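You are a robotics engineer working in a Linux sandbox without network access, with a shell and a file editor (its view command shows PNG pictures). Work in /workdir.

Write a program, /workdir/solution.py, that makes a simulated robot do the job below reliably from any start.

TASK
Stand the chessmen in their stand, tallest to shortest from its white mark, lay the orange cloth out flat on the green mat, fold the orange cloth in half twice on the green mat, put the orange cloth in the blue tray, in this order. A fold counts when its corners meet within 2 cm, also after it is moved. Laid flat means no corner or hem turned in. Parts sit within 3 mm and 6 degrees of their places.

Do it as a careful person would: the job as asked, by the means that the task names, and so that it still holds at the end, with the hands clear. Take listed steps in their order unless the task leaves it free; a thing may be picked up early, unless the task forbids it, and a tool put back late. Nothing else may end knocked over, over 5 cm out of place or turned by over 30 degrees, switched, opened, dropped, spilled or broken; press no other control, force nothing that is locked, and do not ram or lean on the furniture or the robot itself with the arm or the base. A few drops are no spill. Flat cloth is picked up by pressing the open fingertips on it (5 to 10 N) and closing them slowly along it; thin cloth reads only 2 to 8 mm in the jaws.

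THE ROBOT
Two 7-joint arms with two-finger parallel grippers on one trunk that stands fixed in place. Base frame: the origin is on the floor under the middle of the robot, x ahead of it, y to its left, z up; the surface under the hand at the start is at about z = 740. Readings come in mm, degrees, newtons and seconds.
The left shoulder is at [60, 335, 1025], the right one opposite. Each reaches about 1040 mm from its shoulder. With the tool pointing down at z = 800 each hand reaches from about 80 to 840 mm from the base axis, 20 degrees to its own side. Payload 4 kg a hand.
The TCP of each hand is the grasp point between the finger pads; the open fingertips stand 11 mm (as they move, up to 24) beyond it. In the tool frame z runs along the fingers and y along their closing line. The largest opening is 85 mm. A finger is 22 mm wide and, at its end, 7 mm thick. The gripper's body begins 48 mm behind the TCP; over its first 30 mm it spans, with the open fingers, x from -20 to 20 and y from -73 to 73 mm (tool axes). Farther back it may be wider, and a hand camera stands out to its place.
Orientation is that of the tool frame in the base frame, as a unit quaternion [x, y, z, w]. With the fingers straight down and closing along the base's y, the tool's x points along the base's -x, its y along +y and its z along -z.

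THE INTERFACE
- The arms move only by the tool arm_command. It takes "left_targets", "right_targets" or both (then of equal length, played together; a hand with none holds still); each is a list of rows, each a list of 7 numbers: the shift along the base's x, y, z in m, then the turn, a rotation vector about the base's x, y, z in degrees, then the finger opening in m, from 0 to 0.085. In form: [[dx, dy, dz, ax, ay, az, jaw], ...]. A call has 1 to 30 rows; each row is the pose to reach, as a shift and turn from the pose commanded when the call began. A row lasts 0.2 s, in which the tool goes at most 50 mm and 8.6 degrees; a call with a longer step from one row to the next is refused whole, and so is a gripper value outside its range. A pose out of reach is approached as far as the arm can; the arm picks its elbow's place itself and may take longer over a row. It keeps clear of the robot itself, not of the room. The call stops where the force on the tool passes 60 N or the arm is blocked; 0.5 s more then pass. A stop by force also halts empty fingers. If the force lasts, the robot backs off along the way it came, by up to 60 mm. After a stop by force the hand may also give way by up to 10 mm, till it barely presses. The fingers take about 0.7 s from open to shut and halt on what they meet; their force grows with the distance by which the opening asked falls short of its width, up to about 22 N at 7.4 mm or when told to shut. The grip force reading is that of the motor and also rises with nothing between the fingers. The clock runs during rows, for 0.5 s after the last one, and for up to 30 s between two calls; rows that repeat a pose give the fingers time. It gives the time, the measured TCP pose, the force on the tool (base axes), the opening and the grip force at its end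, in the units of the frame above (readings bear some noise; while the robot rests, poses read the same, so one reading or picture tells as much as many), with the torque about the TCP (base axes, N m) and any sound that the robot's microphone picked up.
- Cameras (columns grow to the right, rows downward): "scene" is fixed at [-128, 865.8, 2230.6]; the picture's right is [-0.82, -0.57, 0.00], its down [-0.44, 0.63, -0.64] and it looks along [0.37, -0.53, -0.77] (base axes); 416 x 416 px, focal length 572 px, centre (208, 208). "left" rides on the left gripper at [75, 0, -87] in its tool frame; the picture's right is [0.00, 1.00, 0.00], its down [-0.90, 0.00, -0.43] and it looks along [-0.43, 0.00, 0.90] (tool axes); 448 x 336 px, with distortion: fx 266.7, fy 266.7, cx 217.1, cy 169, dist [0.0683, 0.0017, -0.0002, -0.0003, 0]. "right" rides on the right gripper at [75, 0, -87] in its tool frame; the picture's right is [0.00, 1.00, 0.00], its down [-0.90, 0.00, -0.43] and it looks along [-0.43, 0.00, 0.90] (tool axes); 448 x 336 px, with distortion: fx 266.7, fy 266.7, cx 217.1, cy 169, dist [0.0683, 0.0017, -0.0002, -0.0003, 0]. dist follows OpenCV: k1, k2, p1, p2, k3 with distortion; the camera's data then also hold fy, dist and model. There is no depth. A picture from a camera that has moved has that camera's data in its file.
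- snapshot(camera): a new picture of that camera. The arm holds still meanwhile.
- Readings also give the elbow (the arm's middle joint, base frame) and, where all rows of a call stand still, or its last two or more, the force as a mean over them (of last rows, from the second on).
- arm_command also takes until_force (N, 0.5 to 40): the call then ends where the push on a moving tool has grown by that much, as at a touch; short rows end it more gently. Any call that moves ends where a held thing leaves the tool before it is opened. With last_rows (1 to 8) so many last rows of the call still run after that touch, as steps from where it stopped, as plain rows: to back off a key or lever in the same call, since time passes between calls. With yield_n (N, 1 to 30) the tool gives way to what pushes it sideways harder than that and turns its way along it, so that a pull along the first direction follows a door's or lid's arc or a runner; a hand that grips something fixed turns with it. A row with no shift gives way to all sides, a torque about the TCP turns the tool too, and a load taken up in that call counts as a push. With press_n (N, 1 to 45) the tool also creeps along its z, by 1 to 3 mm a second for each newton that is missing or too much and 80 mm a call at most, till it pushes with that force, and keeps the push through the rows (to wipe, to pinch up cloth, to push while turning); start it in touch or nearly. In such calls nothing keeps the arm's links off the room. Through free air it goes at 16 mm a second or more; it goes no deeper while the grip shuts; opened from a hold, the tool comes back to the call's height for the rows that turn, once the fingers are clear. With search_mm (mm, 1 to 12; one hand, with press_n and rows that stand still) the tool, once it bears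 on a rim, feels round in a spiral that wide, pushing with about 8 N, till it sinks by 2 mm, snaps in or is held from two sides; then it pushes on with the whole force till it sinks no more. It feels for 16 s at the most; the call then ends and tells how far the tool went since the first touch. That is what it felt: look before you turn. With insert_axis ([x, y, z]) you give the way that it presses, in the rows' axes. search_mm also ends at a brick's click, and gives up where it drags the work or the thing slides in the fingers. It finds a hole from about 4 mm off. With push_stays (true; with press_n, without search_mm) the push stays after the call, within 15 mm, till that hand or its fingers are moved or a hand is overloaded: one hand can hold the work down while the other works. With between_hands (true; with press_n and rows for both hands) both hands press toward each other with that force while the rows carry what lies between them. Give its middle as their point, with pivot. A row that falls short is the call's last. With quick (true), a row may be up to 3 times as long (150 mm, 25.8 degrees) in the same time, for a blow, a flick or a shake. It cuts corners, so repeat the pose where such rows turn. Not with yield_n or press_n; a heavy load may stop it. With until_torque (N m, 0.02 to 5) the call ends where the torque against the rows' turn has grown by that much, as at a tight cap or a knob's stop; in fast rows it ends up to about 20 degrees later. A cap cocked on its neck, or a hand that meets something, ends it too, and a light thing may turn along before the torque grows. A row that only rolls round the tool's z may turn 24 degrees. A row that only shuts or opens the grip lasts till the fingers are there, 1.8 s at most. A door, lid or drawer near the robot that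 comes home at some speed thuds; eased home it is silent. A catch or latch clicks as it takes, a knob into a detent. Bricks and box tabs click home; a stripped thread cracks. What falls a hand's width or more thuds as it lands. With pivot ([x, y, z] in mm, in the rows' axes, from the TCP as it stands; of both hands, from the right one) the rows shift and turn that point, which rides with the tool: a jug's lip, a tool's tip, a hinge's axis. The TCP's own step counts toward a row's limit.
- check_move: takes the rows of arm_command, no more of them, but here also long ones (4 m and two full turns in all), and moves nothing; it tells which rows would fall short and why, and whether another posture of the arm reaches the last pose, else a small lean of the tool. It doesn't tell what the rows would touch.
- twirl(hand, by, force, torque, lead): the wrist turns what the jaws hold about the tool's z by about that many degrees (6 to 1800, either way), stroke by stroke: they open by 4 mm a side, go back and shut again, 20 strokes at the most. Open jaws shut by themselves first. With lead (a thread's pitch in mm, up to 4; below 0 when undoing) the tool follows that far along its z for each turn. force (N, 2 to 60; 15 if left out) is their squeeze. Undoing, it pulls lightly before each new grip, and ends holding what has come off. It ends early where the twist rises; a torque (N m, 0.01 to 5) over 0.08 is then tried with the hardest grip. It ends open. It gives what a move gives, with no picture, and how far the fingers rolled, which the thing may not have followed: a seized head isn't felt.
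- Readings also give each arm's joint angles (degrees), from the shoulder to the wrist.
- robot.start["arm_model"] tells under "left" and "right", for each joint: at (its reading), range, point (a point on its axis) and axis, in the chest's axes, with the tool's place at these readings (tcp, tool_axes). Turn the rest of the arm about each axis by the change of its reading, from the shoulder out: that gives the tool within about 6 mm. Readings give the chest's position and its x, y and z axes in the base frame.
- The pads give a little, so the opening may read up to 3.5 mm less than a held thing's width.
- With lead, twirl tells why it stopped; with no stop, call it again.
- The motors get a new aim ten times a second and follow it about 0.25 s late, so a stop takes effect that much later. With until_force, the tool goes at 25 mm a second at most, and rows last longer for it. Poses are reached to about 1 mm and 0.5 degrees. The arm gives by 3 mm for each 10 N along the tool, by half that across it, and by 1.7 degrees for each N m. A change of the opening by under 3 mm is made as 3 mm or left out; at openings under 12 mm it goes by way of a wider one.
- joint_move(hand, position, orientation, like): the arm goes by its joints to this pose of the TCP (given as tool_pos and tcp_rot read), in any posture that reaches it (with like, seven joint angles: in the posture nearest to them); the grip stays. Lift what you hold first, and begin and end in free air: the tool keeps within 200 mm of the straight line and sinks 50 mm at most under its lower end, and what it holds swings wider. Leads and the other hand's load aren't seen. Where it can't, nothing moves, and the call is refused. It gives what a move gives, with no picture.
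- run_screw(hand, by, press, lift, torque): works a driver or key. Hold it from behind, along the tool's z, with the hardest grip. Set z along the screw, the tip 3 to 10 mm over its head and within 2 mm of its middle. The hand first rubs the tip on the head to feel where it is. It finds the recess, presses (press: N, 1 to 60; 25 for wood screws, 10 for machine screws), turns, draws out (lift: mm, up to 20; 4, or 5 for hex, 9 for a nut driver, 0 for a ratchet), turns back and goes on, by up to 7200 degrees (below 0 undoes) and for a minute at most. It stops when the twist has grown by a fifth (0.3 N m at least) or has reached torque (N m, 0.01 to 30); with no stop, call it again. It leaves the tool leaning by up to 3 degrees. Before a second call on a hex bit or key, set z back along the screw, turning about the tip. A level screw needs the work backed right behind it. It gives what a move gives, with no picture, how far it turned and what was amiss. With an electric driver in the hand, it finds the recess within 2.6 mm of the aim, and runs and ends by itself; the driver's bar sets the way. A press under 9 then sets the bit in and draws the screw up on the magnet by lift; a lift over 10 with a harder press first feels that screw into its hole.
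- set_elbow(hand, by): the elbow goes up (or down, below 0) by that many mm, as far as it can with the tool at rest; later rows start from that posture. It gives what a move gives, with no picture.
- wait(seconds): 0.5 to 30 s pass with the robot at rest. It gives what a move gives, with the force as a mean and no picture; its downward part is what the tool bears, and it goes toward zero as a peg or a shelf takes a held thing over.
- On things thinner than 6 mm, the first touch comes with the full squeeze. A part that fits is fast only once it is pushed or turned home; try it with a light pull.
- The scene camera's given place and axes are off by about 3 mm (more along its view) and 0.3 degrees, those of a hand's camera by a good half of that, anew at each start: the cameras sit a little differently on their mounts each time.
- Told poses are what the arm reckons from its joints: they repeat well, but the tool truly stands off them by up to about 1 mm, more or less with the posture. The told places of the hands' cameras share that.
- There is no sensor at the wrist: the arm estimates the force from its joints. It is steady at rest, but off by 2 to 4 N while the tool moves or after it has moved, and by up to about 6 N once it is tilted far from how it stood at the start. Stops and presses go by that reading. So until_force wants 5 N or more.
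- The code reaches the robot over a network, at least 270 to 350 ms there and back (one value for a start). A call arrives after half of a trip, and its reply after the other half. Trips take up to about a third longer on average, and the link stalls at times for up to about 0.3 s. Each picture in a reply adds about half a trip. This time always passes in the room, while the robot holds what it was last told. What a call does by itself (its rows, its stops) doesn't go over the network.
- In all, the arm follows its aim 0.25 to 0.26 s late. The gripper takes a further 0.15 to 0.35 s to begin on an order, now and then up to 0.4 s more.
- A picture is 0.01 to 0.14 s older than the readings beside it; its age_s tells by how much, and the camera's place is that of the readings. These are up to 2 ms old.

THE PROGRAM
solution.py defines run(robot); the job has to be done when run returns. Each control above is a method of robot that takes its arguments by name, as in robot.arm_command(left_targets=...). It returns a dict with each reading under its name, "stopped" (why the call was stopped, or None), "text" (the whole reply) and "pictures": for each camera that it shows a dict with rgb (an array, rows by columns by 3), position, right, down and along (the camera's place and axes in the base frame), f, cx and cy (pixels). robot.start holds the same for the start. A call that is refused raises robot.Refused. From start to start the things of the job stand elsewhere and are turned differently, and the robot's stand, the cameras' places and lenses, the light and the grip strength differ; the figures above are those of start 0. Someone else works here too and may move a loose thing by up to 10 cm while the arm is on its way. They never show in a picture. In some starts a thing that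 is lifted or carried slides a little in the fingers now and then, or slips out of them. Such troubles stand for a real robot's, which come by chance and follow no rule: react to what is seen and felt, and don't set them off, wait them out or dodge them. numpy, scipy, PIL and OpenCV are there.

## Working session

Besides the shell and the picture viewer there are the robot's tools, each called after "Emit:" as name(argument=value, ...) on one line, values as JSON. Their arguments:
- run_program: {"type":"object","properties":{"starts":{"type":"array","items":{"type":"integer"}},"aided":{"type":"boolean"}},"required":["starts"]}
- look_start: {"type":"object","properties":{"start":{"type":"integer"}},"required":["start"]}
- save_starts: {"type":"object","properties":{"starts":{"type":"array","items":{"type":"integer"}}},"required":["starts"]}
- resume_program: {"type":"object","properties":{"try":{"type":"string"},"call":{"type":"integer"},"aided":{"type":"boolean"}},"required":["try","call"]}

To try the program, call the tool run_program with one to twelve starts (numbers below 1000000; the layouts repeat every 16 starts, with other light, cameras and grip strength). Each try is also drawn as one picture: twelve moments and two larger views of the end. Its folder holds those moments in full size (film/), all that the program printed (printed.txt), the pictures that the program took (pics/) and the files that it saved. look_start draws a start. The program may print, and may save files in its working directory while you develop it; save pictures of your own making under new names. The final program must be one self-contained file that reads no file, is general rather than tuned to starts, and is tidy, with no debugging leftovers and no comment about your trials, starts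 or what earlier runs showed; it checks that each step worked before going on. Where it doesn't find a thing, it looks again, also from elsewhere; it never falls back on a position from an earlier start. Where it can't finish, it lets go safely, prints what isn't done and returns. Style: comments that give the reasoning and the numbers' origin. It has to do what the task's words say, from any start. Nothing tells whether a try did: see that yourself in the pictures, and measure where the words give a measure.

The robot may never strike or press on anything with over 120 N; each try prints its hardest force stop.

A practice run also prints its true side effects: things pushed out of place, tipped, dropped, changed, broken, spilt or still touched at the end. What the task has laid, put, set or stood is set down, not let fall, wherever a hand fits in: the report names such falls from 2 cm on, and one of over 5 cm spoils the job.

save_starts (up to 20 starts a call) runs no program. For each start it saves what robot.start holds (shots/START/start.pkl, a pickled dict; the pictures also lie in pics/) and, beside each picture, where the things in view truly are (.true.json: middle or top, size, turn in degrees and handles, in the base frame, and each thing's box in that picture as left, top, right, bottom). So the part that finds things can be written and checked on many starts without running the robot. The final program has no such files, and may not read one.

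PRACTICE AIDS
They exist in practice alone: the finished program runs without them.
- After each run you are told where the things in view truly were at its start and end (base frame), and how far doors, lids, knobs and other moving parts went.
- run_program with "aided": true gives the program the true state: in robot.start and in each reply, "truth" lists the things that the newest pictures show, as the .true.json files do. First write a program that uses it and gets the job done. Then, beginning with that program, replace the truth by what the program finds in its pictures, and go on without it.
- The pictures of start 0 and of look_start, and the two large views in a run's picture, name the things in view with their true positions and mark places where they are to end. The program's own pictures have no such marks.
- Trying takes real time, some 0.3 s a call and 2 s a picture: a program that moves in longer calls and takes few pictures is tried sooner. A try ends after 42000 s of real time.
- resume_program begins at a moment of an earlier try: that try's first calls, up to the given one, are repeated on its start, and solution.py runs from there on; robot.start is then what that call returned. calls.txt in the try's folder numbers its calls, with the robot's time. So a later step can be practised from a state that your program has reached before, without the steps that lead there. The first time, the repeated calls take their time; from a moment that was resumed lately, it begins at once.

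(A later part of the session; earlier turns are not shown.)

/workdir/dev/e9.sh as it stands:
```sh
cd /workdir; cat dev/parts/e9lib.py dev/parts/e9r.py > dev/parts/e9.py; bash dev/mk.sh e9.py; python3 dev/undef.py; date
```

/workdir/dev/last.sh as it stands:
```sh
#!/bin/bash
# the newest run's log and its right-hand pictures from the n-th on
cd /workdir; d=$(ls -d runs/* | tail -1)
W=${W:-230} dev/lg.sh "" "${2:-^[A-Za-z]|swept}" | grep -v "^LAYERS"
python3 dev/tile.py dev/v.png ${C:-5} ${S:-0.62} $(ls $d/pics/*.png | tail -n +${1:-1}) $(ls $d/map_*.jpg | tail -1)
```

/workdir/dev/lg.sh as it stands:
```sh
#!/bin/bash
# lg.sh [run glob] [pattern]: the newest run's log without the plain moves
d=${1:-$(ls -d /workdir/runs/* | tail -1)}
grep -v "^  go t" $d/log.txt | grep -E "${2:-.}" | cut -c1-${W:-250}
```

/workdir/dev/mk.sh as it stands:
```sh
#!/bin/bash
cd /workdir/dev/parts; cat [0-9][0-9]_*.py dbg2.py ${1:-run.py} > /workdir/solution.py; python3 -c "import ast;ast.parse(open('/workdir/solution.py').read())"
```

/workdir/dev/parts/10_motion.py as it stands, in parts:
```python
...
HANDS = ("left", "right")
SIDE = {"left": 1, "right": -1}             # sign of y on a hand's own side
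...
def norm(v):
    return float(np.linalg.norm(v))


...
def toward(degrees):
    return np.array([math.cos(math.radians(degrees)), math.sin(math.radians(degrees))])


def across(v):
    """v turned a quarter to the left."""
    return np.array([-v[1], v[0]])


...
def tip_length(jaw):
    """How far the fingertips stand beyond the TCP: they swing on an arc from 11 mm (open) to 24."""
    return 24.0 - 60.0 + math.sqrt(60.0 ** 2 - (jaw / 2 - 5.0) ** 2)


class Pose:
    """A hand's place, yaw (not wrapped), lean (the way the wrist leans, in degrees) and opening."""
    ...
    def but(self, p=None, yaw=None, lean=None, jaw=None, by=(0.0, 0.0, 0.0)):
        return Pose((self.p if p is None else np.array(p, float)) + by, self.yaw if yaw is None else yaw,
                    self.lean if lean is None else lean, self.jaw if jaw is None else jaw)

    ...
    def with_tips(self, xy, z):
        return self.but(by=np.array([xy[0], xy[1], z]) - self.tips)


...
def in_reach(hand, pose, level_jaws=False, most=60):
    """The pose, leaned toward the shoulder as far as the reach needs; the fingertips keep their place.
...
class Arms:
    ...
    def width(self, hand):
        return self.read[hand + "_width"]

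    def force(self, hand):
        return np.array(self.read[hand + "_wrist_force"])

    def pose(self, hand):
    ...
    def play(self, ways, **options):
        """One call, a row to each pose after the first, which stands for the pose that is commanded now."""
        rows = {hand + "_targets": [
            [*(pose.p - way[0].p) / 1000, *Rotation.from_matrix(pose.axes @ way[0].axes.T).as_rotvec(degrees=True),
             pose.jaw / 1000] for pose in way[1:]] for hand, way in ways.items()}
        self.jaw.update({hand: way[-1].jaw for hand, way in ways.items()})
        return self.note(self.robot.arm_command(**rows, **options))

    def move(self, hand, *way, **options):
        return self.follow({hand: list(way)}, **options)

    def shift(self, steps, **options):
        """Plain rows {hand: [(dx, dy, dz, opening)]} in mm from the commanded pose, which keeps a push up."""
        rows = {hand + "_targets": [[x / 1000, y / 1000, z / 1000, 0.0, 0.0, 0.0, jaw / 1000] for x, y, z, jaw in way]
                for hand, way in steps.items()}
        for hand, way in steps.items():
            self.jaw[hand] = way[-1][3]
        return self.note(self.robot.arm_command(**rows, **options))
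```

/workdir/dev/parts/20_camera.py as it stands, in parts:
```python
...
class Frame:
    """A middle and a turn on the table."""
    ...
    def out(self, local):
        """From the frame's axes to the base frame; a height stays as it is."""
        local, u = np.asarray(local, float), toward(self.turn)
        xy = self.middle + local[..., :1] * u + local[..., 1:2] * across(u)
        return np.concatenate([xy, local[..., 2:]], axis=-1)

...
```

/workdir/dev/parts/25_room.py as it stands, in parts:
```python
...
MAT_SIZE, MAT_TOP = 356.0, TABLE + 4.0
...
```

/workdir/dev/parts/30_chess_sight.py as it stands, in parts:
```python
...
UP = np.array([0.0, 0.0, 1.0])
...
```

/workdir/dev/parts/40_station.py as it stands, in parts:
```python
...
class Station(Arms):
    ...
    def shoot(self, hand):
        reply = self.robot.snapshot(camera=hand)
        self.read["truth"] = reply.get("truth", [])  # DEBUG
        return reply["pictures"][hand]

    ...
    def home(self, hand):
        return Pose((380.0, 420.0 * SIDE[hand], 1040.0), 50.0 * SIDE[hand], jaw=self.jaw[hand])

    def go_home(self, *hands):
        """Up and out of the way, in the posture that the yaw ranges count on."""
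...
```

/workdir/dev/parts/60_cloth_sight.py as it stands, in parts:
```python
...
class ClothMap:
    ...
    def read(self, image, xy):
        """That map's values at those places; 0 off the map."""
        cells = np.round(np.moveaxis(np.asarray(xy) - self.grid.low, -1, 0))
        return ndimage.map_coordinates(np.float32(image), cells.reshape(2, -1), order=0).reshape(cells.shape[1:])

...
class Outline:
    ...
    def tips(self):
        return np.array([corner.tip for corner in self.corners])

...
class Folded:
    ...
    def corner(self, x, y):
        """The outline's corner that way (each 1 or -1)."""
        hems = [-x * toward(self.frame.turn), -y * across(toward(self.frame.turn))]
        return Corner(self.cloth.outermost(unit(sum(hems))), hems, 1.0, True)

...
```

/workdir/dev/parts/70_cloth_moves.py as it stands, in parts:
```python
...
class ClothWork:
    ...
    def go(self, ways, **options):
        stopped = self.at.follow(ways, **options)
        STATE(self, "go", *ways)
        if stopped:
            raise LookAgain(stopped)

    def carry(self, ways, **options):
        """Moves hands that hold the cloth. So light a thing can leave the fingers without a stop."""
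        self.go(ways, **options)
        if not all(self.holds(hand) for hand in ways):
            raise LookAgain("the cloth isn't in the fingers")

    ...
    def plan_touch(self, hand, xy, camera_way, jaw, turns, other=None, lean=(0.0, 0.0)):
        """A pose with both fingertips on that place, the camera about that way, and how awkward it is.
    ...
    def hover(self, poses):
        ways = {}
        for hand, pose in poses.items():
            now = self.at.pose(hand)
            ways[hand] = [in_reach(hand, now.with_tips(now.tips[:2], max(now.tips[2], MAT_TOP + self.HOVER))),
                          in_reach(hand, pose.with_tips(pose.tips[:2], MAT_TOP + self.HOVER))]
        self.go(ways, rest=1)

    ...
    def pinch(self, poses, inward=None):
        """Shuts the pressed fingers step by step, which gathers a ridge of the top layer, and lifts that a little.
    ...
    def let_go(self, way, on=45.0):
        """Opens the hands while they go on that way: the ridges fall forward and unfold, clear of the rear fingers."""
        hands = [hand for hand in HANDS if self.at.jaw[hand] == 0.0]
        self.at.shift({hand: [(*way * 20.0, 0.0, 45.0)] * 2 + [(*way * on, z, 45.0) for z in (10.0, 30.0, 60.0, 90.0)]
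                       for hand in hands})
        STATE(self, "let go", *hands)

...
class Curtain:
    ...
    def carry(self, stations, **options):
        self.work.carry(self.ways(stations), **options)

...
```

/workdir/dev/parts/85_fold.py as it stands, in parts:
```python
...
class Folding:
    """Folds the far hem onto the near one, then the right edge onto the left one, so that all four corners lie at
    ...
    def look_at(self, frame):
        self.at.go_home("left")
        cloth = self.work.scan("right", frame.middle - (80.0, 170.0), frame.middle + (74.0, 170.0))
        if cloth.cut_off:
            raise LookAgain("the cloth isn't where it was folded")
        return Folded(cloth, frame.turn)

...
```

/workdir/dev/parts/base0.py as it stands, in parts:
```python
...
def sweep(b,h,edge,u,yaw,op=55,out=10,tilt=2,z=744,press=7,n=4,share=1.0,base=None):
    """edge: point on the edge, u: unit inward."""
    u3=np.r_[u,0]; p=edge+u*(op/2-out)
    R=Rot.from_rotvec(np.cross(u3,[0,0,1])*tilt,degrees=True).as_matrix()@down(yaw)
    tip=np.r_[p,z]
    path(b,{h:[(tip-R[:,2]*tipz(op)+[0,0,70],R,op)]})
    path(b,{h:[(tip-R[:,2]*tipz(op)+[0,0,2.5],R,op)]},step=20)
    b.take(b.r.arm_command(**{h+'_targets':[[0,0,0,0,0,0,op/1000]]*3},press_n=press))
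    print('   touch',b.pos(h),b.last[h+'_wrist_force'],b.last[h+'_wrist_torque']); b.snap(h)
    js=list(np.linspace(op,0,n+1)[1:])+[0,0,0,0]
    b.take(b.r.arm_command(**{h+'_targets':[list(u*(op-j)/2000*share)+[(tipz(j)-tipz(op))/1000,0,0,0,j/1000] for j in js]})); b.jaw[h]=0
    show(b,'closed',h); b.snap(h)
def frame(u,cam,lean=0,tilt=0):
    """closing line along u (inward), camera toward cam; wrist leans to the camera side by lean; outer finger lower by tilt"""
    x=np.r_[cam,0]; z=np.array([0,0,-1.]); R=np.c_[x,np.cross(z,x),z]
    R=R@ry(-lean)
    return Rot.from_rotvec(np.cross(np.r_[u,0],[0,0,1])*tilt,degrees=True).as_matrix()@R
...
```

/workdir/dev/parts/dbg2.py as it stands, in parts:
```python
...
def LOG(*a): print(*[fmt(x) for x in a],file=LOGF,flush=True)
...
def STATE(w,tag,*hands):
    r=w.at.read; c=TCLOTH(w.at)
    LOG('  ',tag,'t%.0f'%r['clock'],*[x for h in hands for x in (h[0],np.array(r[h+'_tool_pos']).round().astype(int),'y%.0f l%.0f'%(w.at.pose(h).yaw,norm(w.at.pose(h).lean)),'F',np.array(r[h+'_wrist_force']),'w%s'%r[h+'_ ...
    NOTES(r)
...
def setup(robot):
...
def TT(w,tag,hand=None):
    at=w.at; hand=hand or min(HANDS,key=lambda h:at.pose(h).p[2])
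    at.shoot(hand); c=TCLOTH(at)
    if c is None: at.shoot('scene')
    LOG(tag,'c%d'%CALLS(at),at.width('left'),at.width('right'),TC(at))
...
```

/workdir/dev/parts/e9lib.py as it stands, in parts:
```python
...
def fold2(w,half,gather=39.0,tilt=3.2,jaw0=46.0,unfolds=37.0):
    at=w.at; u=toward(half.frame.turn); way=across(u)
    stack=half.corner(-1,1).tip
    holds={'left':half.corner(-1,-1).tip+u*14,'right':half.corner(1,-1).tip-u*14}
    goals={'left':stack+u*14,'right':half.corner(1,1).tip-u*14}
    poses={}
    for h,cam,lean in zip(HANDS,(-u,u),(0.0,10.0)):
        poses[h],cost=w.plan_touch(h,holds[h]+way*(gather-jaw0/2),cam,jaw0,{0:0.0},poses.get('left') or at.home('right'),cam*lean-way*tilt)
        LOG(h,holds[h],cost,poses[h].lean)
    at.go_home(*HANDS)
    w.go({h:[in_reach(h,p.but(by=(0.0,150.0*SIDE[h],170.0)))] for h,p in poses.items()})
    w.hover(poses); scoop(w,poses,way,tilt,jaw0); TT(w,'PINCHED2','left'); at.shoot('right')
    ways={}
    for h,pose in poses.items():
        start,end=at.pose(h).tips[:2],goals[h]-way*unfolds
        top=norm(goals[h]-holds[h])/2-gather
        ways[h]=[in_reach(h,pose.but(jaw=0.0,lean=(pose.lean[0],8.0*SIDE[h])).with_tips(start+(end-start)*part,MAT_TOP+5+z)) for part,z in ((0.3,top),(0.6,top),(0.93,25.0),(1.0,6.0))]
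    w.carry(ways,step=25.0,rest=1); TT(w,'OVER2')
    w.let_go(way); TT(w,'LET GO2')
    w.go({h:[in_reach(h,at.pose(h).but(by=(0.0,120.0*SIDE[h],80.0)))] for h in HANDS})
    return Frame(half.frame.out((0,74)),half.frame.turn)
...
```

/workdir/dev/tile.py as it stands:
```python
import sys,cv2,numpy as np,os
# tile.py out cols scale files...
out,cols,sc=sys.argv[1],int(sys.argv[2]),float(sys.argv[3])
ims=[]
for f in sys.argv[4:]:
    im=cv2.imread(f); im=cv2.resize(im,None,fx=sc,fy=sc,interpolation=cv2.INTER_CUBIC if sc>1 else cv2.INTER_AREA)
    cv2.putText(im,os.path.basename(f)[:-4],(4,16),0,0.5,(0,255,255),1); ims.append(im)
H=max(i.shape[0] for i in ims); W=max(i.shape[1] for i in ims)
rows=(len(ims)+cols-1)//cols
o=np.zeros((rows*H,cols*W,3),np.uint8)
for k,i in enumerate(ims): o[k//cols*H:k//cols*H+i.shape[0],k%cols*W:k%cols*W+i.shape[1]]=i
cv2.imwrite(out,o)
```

View /workdir/dev/v.png

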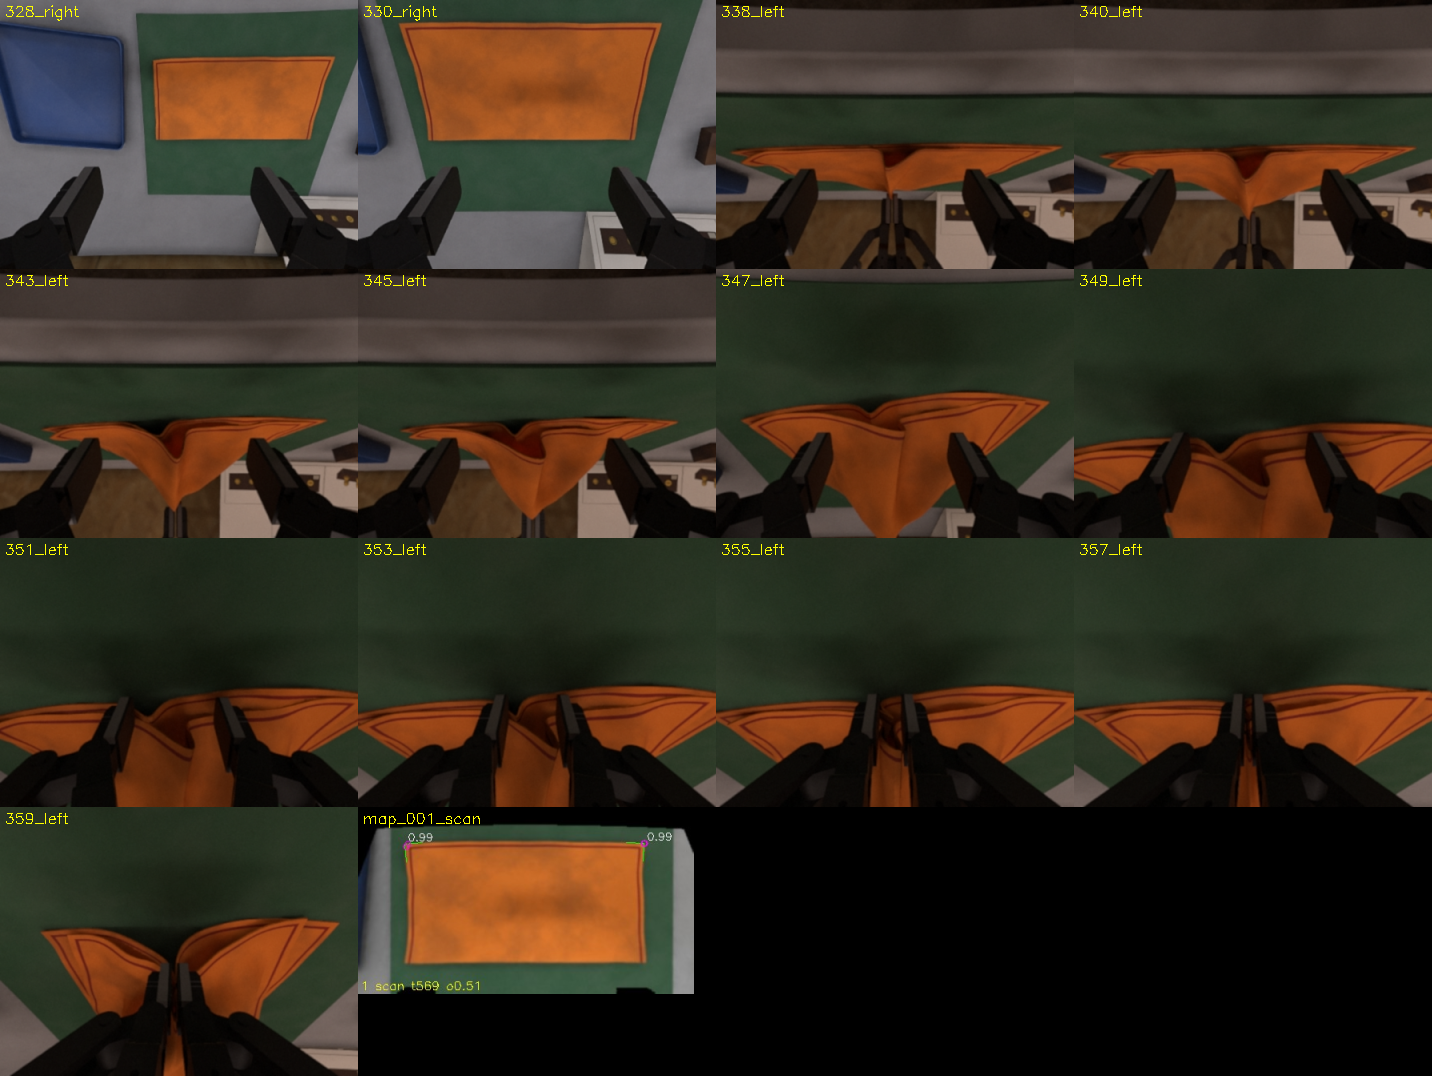

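```bash
cd /workdir; cat > dev/parts/e9r.py <<'EOF'
def run(robot):
    at,w=setup(robot); f=Folding(w)
    half=f.look_at(Frame(at.mat.out((-40.0,-7.0)),0.0))
    u=toward(half.frame.turn); v=across(u)
    c=lambda x,y:half.corner(x,y).tip
    hem,crease=(c(-1,1)+c(-1,-1))/2,(c(1,1)+c(1,-1))/2
    LOG('hem',hem,'crease',crease)
    R,cost=w.plan_touch('right',crease-u*2,u,50.0,{0:0.0},at.home('left'),u*15)
    w.hover({'right':R})
    view=Pose((0,0,0),0.0,(-42,0),85.0).with_tips(hem-u*45,MAT_TOP+35)
    w.go({'left':[view.but(by=(0,120,160)),view]},rest=1)
    w.pinch({'right':R}); TT(w,'P','left')
    R=R.but(jaw=0.0).with_tips(R.tips[:2]-u*10,MAT_TOP+62)
    w.go({'right':[R]},step=15.0,rest=2); TT(w,'Z','left')
    L=Pose((0,0,0),0.0,-u*30,60.0).with_tips(hem+u*50,MAT_TOP+14)
    w.go({'left':[L.but(by=(-30,0,55))]},rest=1); at.shoot('left')
    w.go({'left':[L]},step=15.0,rest=1); at.shoot('left')
    for jaw in (40,20,0):
        at.move('left',L.but(jaw=jaw).with_tips(L.tips[:2],MAT_TOP+14),rest=6); STATE(w,'close','left'); at.shoot('left')
    L=L.but(jaw=0.0,lean=-u*18).with_tips(L.tips[:2]-u*4,MAT_TOP+50)
    w.go({'left':[L]},step=15.0,rest=3); TT(w,'L up','left')
    P={'left':L,'right':R}
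    def way(st): return {h:[P[h].but(by=(*(v*y),z-62)) for y,z in st] for h in HANDS}
    w.carry(way([(0,160)]),step=20.0,rest=3); TT(w,'UP','left'); at.shoot('scene')
    drop=125; end=-30
    w.carry(way([(end+drop+65,drop+15)]),step=20.0,rest=3)
    w.carry(way([(end+b,z) for b,z in ((drop+10,drop-10),(drop-40,drop-40),(45,45),(20,24),(0,19))]),step=20.0,rest=1); TT(w,'DOWN','left')
    at.shift({h:[(0,0,0,30.0)]*3+[(*v*5,z,30.0) for z in (10,30,60,90)] for h in HANDS}); TT(w,'LET GO')
    w.go({h:[in_reach(h,at.pose(h).but(by=(0.0,120.0*SIDE[h],80.0)))] for h in HANDS})
    f.look_at(half.frame)
EOF
bash dev/e9.sh
```

```text
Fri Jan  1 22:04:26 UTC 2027
```

Emit:
resume_program(try="063_start58", call=276, aided=true)

```text
start 58: the program crashed; ended at 608 s after 24 calls; force stops 0; side effects: none; picture: runs/069_start58/film.png
truly, at the start (base frame, mm): walnut display stand middle [637.0, 287.0, 750.0], turned -81.0 degrees; brass king middle [475.0, 137.0, 780.0], turned -68.0 degrees; brass queen middle [476.0, 380.0, 775.0], turned 122.0 degrees; brass bishop middle [550.0, 230.0, 770.0], turned -24.0 degrees; brass rook middle [550.0, 143.0, 765.0], turned 138.0 degrees; brass pawn middle [481.0, 196.0, 761.0], turned 138.0 degrees; brass pawn middle [460.0, 331.0, 761.0], turned -12.0 degrees; orange cloth middle [835.0, -335.0, 758.0], its own corners [[755.0, -291.0, 749.0], [752.0, -386.0, 751.0], [935.0, -331.0, 741.0], [875.0, -206.0, 741.0]], 35% lying open; green mat top [612.0, -80.0, 744.0], turned 90.0 degrees; blue tray top [556.0, -390.0, 744.0], turned 85.0 degrees; blue tray middle [556.0, -390.0, 752.0], turned -95.0 degrees
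truly, at the end (base frame, mm): walnut display stand middle [637.0, 288.0, 750.0], turned -82.0 degrees; brass king middle [622.0, 392.0, 792.0], turned -52.0 degrees; brass queen middle [628.0, 350.0, 787.0], turned 142.0 degrees; brass bishop middle [634.0, 309.0, 782.0], turned -4.0 degrees; brass rook middle [640.0, 267.0, 777.0], turned 157.0 degrees; brass pawn middle [646.0, 226.0, 773.0], turned 155.0 degrees; brass pawn middle [652.0, 184.0, 773.0], turned 4.0 degrees; orange cloth middle [567.0, -88.0, 746.0], its own corners [[501.0, -237.0, 747.0], [497.0, 60.0, 745.0], [498.0, 61.0, 747.0], [499.0, -235.0, 756.0]], 53% lying open; green mat top [612.0, -80.0, 744.0], turned 90.0 degrees; blue tray top [556.0, -390.0, 744.0], turned 85.0 degrees; blue tray middle [556.0, -390.0, 752.0], turned -95.0 degrees; chessmen leaflet middle [886.0, 220.0, 873.0], turned -90.0 degrees
Traceback (most recent call last):
  File "solution.py", line 2102, in run
    w.pinch({'right':R}); TT(w,'P','left')
    ~~~~~~~^^^^^^^^^^^^^
  File "solution.py", line 1502, in pinch
    raise LookAgain("the fingers took no cloth")
<run_path>.LookAgain: the fingers took no cloth
```

```bash
cd /workdir; C=4 S=0.8 dev/last.sh 6 "^[A-Za-z]|close|lifted|>"
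```

```text
setup [612.00 -80.00] [556. -390.] -5.00 901
MAP 1 scan t569 open 0.51 [[[498 -239] 0.99 F e4] [[497 60] 0.99 F e0]] | [[[501 -237 747] [497 60 745] [497 61 747] [498 -235 756]] 758.00 0.53]
hem [498.4 -89.3] crease [644.8 -88. ]
  lifted t590 r [647 -88 770] y-180 l15 F [-1.2 -1.7 0.5] w0.0
 > stopped in row 3 (right hand): the held thing left the tool; the commanded pose is now the measured one
MISSED [right]
 > stopped in row 1 (right hand): the held thing left the tool; the commanded pose is now the measured one
  lifted t598 r [648 -88 797] y-180 l15 F [0. 1.1 1.1] w0.0
MISSED [right]
 > stopped in row 2 (right hand): the held thing left the tool; the commanded pose is now the measured one
  lifted t606 r [649 -90 798] y-180 l15 F [-0.6 -0.2 0.1] w0.0
MISSED [right]
```

View /workdir/dev/v.png

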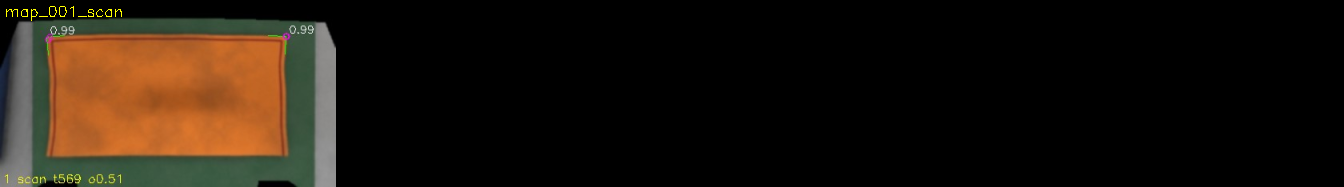

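```bash
cd /workdir; sed -i 's/crease-u\*2,u,50.0/crease-u*16,u,50.0/' dev/parts/e9r.py; bash dev/e9.sh
```

```text
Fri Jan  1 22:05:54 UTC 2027
```

Emit:
resume_program(try="063_start58", call=276, aided=true)

```text
start 58: the program ran to its end; ended at 637 s after 41 calls; force stops 0; side effects: none; picture: runs/070_start58/film.png
truly, at the start (base frame, mm): walnut display stand middle [637.0, 287.0, 750.0], turned -81.0 degrees; brass king middle [475.0, 137.0, 780.0], turned -68.0 degrees; brass queen middle [476.0, 380.0, 775.0], turned 122.0 degrees; brass bishop middle [550.0, 230.0, 770.0], turned -24.0 degrees; brass rook middle [550.0, 143.0, 765.0], turned 138.0 degrees; brass pawn middle [481.0, 196.0, 761.0], turned 138.0 degrees; brass pawn middle [460.0, 331.0, 761.0], turned -12.0 degrees; orange cloth middle [835.0, -335.0, 758.0], its own corners [[755.0, -291.0, 749.0], [752.0, -386.0, 751.0], [935.0, -331.0, 741.0], [875.0, -206.0, 741.0]], 35% lying open; green mat top [612.0, -80.0, 744.0], turned 90.0 degrees; blue tray top [556.0, -390.0, 744.0], turned 85.0 degrees; blue tray middle [556.0, -390.0, 752.0], turned -95.0 degrees
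truly, at the end (base frame, mm): walnut display stand middle [637.0, 288.0, 750.0], turned -82.0 degrees; brass king middle [622.0, 392.0, 792.0], turned -52.0 degrees; brass queen middle [628.0, 350.0, 787.0], turned 142.0 degrees; brass bishop middle [634.0, 309.0, 782.0], turned -4.0 degrees; brass rook middle [640.0, 267.0, 777.0], turned 157.0 degrees; brass pawn middle [646.0, 226.0, 773.0], turned 155.0 degrees; brass pawn middle [652.0, 184.0, 773.0], turned 4.0 degrees; orange cloth middle [566.0, 17.0, 769.0], its own corners [[549.0, -48.0, 746.0], [510.0, -7.0, 745.0], [499.0, 28.0, 745.0], [531.0, -35.0, 745.0]], 20% lying open; green mat top [612.0, -80.0, 744.0], turned 90.0 degrees; blue tray top [556.0, -390.0, 744.0], turned 85.0 degrees; blue tray middle [556.0, -390.0, 752.0], turned -95.0 degrees; chessmen leaflet middle [886.0, 220.0, 873.0], turned -90.0 degrees
```

```bash
cd /workdir; C=4 S=0.8 dev/last.sh 6 "^[A-Za-z]|close|lifted|>"
```

```text
setup [612.00 -80.00] [556. -390.] -5.00 901
MAP 1 scan t569 open 0.51 [[[498 -239] 0.99 F e4] [[497 60] 0.99 F e0]] | [[[501 -237 747] [497 60 745] [497 61 747] [498 -235 756]] 758.00 0.53]
hem [498.4 -89.3] crease [644.8 -88. ]
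  lifted t592 r [634 -88 797] y-180 l15 F [0.3 1. 0.5] w2.9
P c592 85.20 2.90 [[[521 -234 747] [515 57 745] [519 54 747] [521 -231 756]] top 790.00 max 291.06 pairs 5.00]
Z c594 85.20 2.90 [[[530 -229 746] [528 51 745] [530 45 747] [529 -224 755]] top 824.00 max 280.01 pairs 6.32]
  close t602 l [537 -89 783] y0 l30 F [1.5 0.5 -1.7] w40.4
  close t605 l [537 -89 784] y-0 l30 F [-0.4 -0.2 -0.7] w18.0
  close t608 l [536 -89 785] y0 l30 F [-0.3 -1.2 -0.3] w3.1
L up c610 3.10 2.90 [[[531 -224 748] [505 9 745] [498 -10 746] [514 -187 754]] top 834.00 max 234.45 pairs 40.72]
 > left hand out of reach, approached as far as the arm can: row 5 (row 5: the arm would meet the other arm; short by 11.0 mm and 0.0 degrees)
UP c613 3.10 2.90 [[[553 -116 745] [516 -103 759] [499 -72 780] [533 -121 771]] top 923.00 max 69.66 pairs 35.36]
 > right hand out of reach, approached as far as the arm can: row 4 (row 4: joint 4, 6 at its end (1 is at the shoulder); short by 10.0 mm and 0.0 degrees)
 > right hand out of reach, approached as far as the arm can: row 2 (row 2: joint 4, 6 at its end (1 is at the shoulder); short by 19.0 mm and 1.0 degrees)
DOWN c620 3.10 2.90 [[[549 -48 747] [512 -14 748] [500 21 756] [535 -36 750]] top 901.00 max 84.63 pairs 37.00]
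LET GO c623 30.40 29.50 [[[549 -48 746] [510 -7 745] [499 28 745] [531 -35 745]] top 840.00 max 90.97 pairs 36.69]
MAP 2 scan t636 open 0.21 [[[490 2] 0.29  e22]] | [[[549 -48 746] [510 -7 745] [499 28 745] [531 -35 745]] 840.00 0.20]
```

View /workdir/dev/v.png

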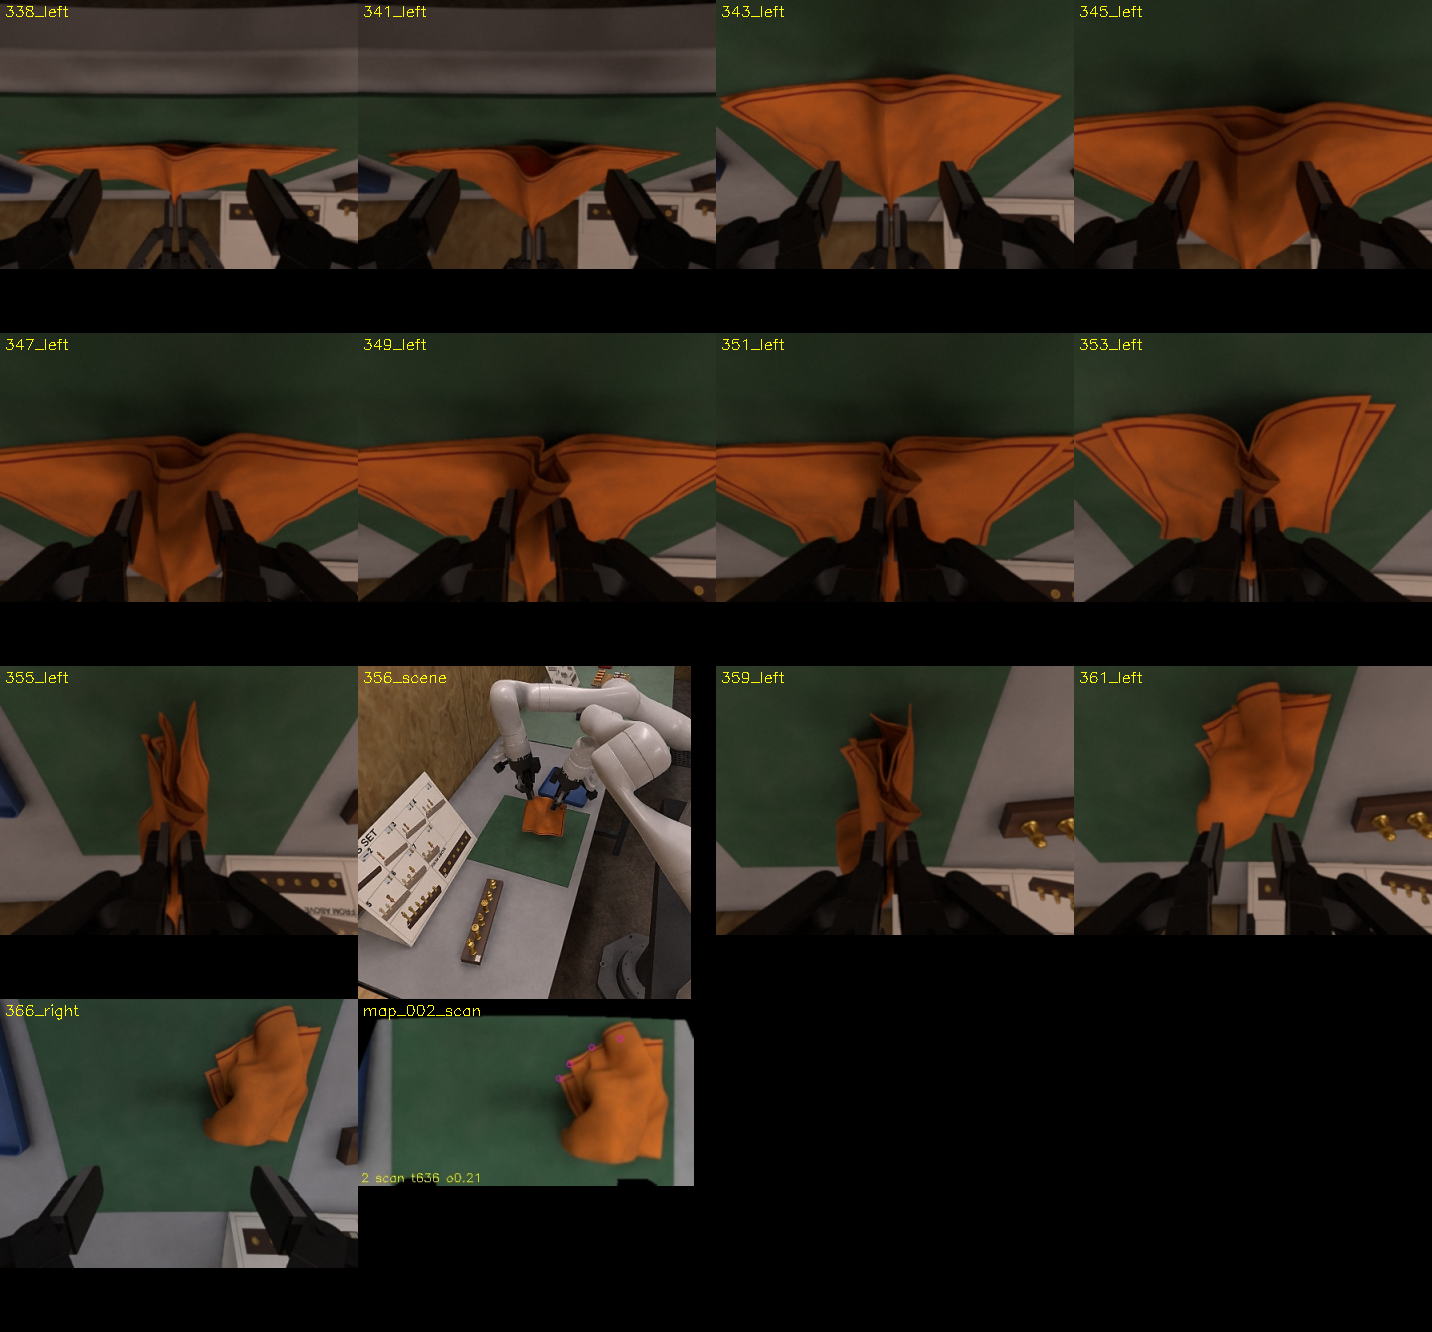

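```bash
cd /workdir; cat >> dev/parts/e9lib.py <<'EOF'
def tilted(pose,inward,jaw,step,inner):
    """inner: xy of the inner pad's edge"""
    tilt=min(math.degrees(math.asin(step/(jaw+7.0))),6.0)
    side=pose.lean-inward*(pose.lean@inward)
    p=pose.but(lean=side-inward*tilt,jaw=jaw)
    ax=p.axes; y=ax[:,1]*np.sign(ax[:2,1]@inward)
    edge=p.p+ax[:,2]*tip_length(jaw)+y*jaw/2-[0,0,11*abs(ax[2,0])]
    return p.but(by=np.array(inner)-edge)
def sweep(w,poses,inward,inners,steps,jaw0=44.0,force=8.0,stages=((40,36,32,28),(24,20,16,12))):
    at=w.at
    start={h:tilted(poses[h],inward,jaw0,steps[h],(*inners[h],MAT_TOP+3.5)) for h in poses}
    w.hover(start)
    w.go({h:[p.but(by=UP*12)] for h,p in start.items()},step=18.0,rest=2)
    w.go({h:[p.but(by=UP*1.0)] for h,p in start.items()},step=18.0,rest=1)
    at.shift({h:[(0,0,0,jaw0)]*4 for h in poses},press_n=force)
    def rep(tag):
        for h in poses:
            p=at.pose(h); j=at.width(h); ax=p.axes; y=ax[:,1]*np.sign(ax[:2,1]@inward); t=p.p+ax[:,2]*tip_length(j)-[0,0,11*abs(ax[2,0])+MAT_TOP]
            LOG(tag,h,'w',j,'lean',p.lean,'inner',t+y*j/2,'outer',t-y*j/2,'F',at.force(h),'T',at.read[h+'_wrist_torque']); at.shoot(h)
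    rep('PRESSED')
    now=jaw0
    for jaws in stages:
        ways={}
        for h in poses:
            way=[tilted(poses[h],inward,now,steps[h],(0,0,0))]
            for j in jaws:
                way+=[way[-1].but(jaw=j),tilted(poses[h],inward,j,steps[h],(0,0,0))]
            ways[h]=way
        LOG(at.play(ways,press_n=force)); now=jaws[-1]; rep('STAGE')
    at.shift({h:[(0,0,0,0.0)]*3 for h in poses},press_n=force); rep('SHUT')
    at.shift({h:[(*inward*0.6*z,z,0.0) for z in (3.0,3.0,8.0,16.0,28.0)] for h in poses})
    STATE(w,'lifted',*poses)
def fold2s(w,half,gather=38.0,unfolds=37.0):
    at=w.at; u=toward(half.frame.turn); way=across(u)
    stack=half.corner(-1,1).tip
    holds={'left':half.corner(-1,-1).tip+u*14,'right':half.corner(1,-1).tip-u*14}
    goals={'left':stack+u*14,'right':half.corner(1,1).tip-u*14}
    poses={}
    for h,cam,lean in zip(HANDS,(-u,u),(0.0,10.0)):
        poses[h],cost=w.plan_touch(h,holds[h]+way*(gather-22),cam,44.0,{0:0.0},poses.get('left') or at.home('right'),cam*lean)
        LOG(h,holds[h],cost,poses[h].lean)
    at.go_home(*HANDS)
    w.go({h:[in_reach(h,p.but(by=(0.0,150.0*SIDE[h],170.0)))] for h,p in poses.items()})
    sweep(w,poses,way,{h:holds[h]+way*gather for h in HANDS},{'left':3.3,'right':1.8}); TT(w,'PINCHED2','left'); at.shoot('right')
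    ways={}
    for h,pose in poses.items():
        start,end=at.pose(h).tips[:2],goals[h]-way*unfolds
        top=norm(goals[h]-holds[h])/2-gather
        ways[h]=[in_reach(h,pose.but(jaw=0.0,lean=(pose.lean[0],8.0*SIDE[h])).with_tips(start+(end-start)*part,MAT_TOP+5+z)) for part,z in ((0.3,top),(0.6,top),(0.93,25.0),(1.0,6.0))]
    w.carry(ways,step=25.0,rest=1); TT(w,'OVER2')
    w.let_go(way); TT(w,'LET GO2')
    w.go({h:[in_reach(h,at.pose(h).but(by=(0.0,120.0*SIDE[h],80.0)))] for h in HANDS})
    return Frame(half.frame.out((0,74)),half.frame.turn)
EOF
cat > dev/parts/e9r.py <<'EOF'
def run(robot):
    at,w=setup(robot); f=Folding(w)
    half=f.look_at(Frame(at.mat.out((-40.0,-7.0)),0.0))
    f.look_at(fold2s(w,half))
EOF
bash dev/e9.sh
```

```text
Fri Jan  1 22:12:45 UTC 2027
```

Emit:
resume_program(try="063_start58", call=276, aided=true)

```text
start 58: the program ran to its end; ended at 629 s after 37 calls; force stops 0; side effects: none; picture: runs/071_start58/film.png
truly, at the start (base frame, mm): walnut display stand middle [637.0, 287.0, 750.0], turned -81.0 degrees; brass king middle [475.0, 137.0, 780.0], turned -68.0 degrees; brass queen middle [476.0, 380.0, 775.0], turned 122.0 degrees; brass bishop middle [550.0, 230.0, 770.0], turned -24.0 degrees; brass rook middle [550.0, 143.0, 765.0], turned 138.0 degrees; brass pawn middle [481.0, 196.0, 761.0], turned 138.0 degrees; brass pawn middle [460.0, 331.0, 761.0], turned -12.0 degrees; orange cloth middle [835.0, -335.0, 758.0], its own corners [[755.0, -291.0, 749.0], [752.0, -386.0, 751.0], [935.0, -331.0, 741.0], [875.0, -206.0, 741.0]], 35% lying open; green mat top [612.0, -80.0, 744.0], turned 90.0 degrees; blue tray top [556.0, -390.0, 744.0], turned 85.0 degrees; blue tray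 middle [556.0, -390.0, 752.0], turned -95.0 degrees
truly, at the end (base frame, mm): walnut display stand middle [637.0, 288.0, 750.0], turned -82.0 degrees; brass king middle [622.0, 392.0, 792.0], turned -52.0 degrees; brass queen middle [628.0, 350.0, 787.0], turned 142.0 degrees; brass bishop middle [634.0, 309.0, 782.0], turned -4.0 degrees; brass rook middle [640.0, 267.0, 777.0], turned 157.0 degrees; brass pawn middle [646.0, 226.0, 773.0], turned 155.0 degrees; brass pawn middle [652.0, 184.0, 773.0], turned 4.0 degrees; orange cloth middle [564.0, 0.0, 750.0], its own corners [[498.0, 48.0, 770.0], [498.0, 60.0, 745.0], [498.0, 61.0, 747.0], [495.0, 72.0, 745.0]], 28% lying open; green mat top [612.0, -80.0, 744.0], turned 90.0 degrees; chessmen leaflet middle [886.0, 220.0, 873.0], turned -90.0 degrees; blue tray middle [556.0, -390.0, 752.0], turned -95.0 degrees
```

```bash
cd /workdir; C=4 S=0.8 dev/last.sh 6 "^[A-Za-z]|close|lifted|>"
```

```text
setup [612.00 -80.00] [556. -390.] -5.00 901
MAP 1 scan t569 open 0.51 [[[498 -239] 0.99 F e4] [[497 60] 0.99 F e0]] | [[[501 -237 747] [497 60 745] [497 61 747] [498 -235 756]] 758.00 0.53]
left [512.7 -237.3] 0.00 [-0. -0.]
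right [631.4 -236.4] 1.00 [10. 0.]
PRESSED left w 44.90 lean [-0.1 -3.6] inner [512.9 -199.8 2.7] outer [513.1 -244.6 -0.1] F [-1.2 0.1 7.5] T [-0.12 0.00 -0.12]
PRESSED right w 43.90 lean [9.8 -1.8] inner [630.3 -197.7 1.5] outer [630.2 -241.6 0.1] F [-4.4 -0.4 7.2] T [-0.12 -0.43 0.14]
None
STAGE left w 29.20 lean [-0.3 -4.6] inner [513. -202.8 2.9] outer [513.1 -231.9 0.6] F [-0.9 -6.8 7.3] T [0.01 -0.01 -0.05]
STAGE right w 28.80 lean [9.8 -2.2] inner [631.7 -201.7 1.4] outer [631.5 -230.5 0.3] F [-1.3 -3.7 8.2] T [-0.27 -0.22 0.07]
None
STAGE left w 14.80 lean [-0.3 -5.5] inner [513.3 -201. 2.1] outer [513.2 -215.8 0.7] F [-0.6 -5.7 7.4] T [0.20 -0.02 0.01]
STAGE right w 12.80 lean [9.9 -4.9] inner [631.3 -201.8 1.3] outer [631.3 -214.5 0.2] F [-1.5 -4.4 9.2] T [-0.55 -0.20 0.06]
SHUT left w 6.80 lean [-0.4 -5.4] inner [513.5 -204.9 3.7] outer [513.5 -211.6 3. ] F [0. -5.3 7.6] T [0.21 0.03 0.17]
SHUT right w 6.00 lean [9.9 -5.4] inner [630.9 -202.4 0.8] outer [630.9 -208.4 0.2] F [-1.2 -2. 9.2] T [-0.24 -0.22 0.08]
  lifted t608 l [513 -190 791] y0 l6 F [0.4 -1.1 -1.5] w1.9 r [633 -189 793] y-180 l12 F [-1.2 -0.1 0.6] w5.2
PINCHED2 c608 1.90 5.20 [[[501 -188 768] [498 59 745] [496 55 747] [510 -190 794]] top 794.00 max 249.29 pairs 9.22]
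OVER2 c613 1.90 5.50 [[[501 20 759] [498 60 745] [499 59 749] [511 25 785]] top 785.00 max 40.11 pairs 11.18 [[3 -40 14] [0 0 0] [1 -1 4] [13 -35 40]]]
LET GO2 c616 44.90 45.60 [[[498 48 770] [498 60 745] [498 61 747] [495 72 745]] top 772.00 max 24.19 pairs 12.00 [[0 -12 25] [0 0 0] [0 1 2] [-3 12 0]]]
MAP 2 scan t629 open 0.25 [[[496 49] 0.74  e2] [[503 -5] 0.74  e53] [[554 31] 0.51  e58] [[506 -5] 0.26  e54]] | [[[498 48 770] [498 60 745] [498 61 747] [495 72 745]] 772.00 0.28]
```

View /workdir/dev/v.png

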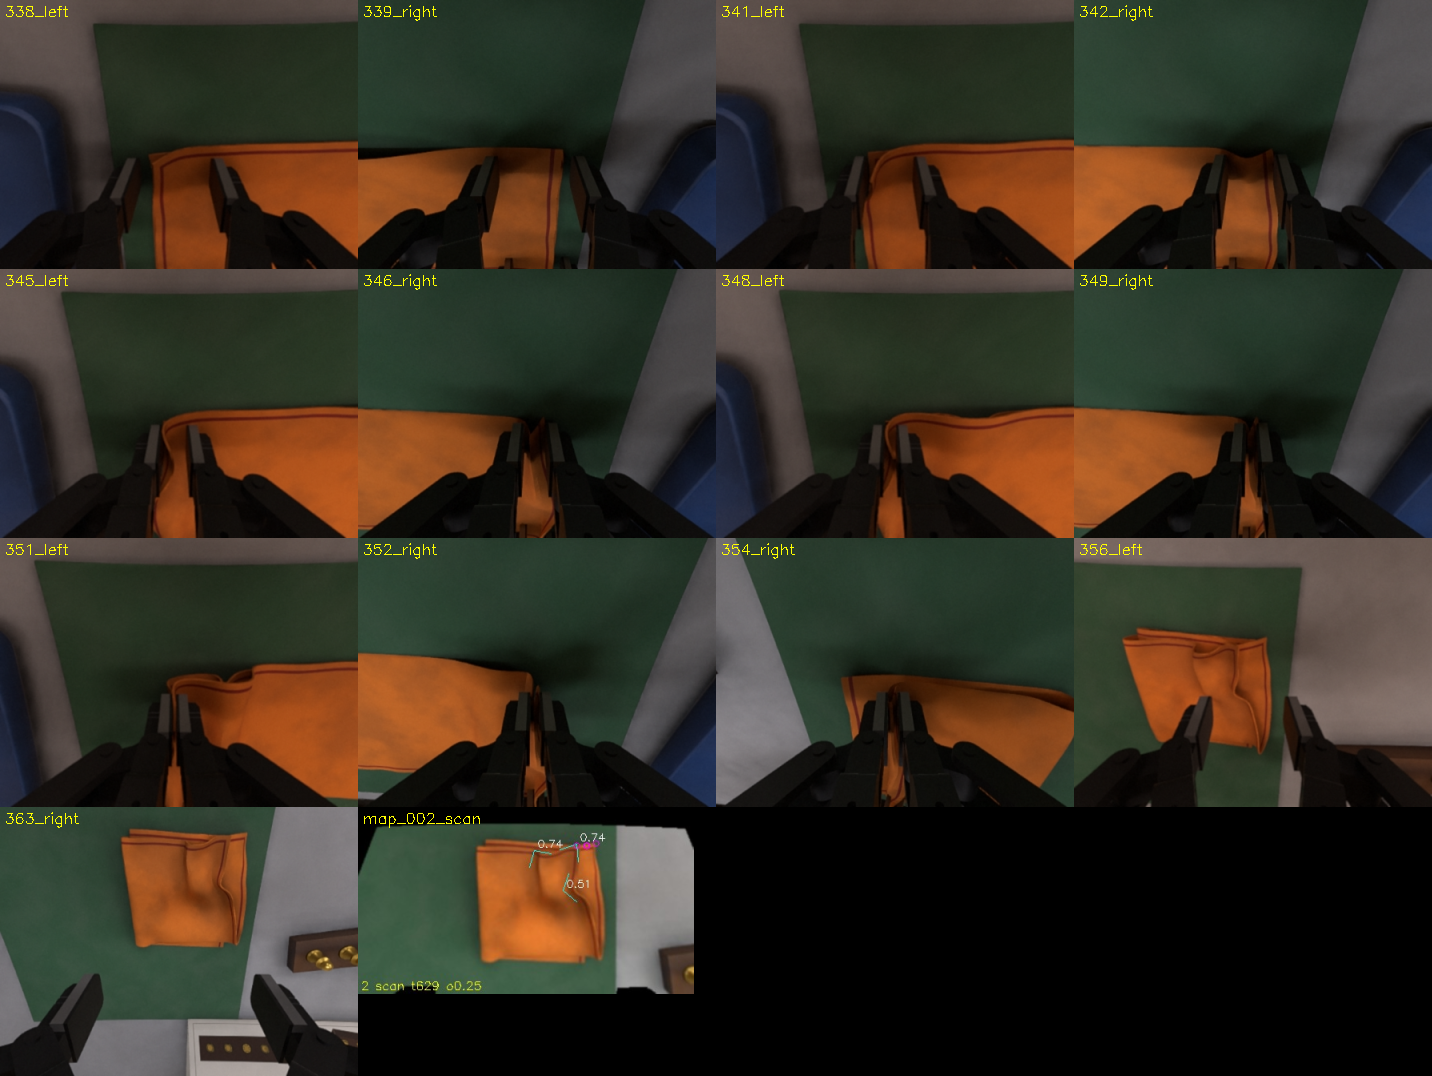

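```bash
cd /workdir; sed -i "s/{'left':3.3,'right':1.8}/{'left':1.8,'right':1.5}/; s/jaw0=44.0,force=8.0/jaw0=44.0,force=10.0/" dev/parts/e9lib.py; bash dev/e9.sh
```

```text
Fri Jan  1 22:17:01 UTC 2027
```

Emit:
resume_program(try="063_start58", call=276, aided=true)

```text
start 58: the program ran to its end; ended at 630 s after 37 calls; force stops 0; side effects: none; picture: runs/072_start58/film.png
truly, at the start (base frame, mm): walnut display stand middle [637.0, 287.0, 750.0], turned -81.0 degrees; brass king middle [475.0, 137.0, 780.0], turned -68.0 degrees; brass queen middle [476.0, 380.0, 775.0], turned 122.0 degrees; brass bishop middle [550.0, 230.0, 770.0], turned -24.0 degrees; brass rook middle [550.0, 143.0, 765.0], turned 138.0 degrees; brass pawn middle [481.0, 196.0, 761.0], turned 138.0 degrees; brass pawn middle [460.0, 331.0, 761.0], turned -12.0 degrees; orange cloth middle [835.0, -335.0, 758.0], its own corners [[755.0, -291.0, 749.0], [752.0, -386.0, 751.0], [935.0, -331.0, 741.0], [875.0, -206.0, 741.0]], 35% lying open; green mat top [612.0, -80.0, 744.0], turned 90.0 degrees; blue tray top [556.0, -390.0, 744.0], turned 85.0 degrees; blue tray middle [556.0, -390.0, 752.0], turned -95.0 degrees
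truly, at the end (base frame, mm): walnut display stand middle [637.0, 288.0, 750.0], turned -82.0 degrees; brass king middle [622.0, 392.0, 792.0], turned -52.0 degrees; brass queen middle [628.0, 350.0, 787.0], turned 142.0 degrees; brass bishop middle [634.0, 309.0, 782.0], turned -4.0 degrees; brass rook middle [640.0, 267.0, 777.0], turned 157.0 degrees; brass pawn middle [646.0, 226.0, 773.0], turned 155.0 degrees; brass pawn middle [652.0, 184.0, 773.0], turned 4.0 degrees; orange cloth middle [569.0, 2.0, 750.0], its own corners [[501.0, 36.0, 756.0], [497.0, 59.0, 745.0], [498.0, 59.0, 747.0], [500.0, 81.0, 745.0]], 27% lying open; green mat top [612.0, -80.0, 744.0], turned 90.0 degrees; chessmen leaflet middle [886.0, 220.0, 873.0], turned -90.0 degrees; blue tray middle [556.0, -390.0, 752.0], turned -95.0 degrees
```

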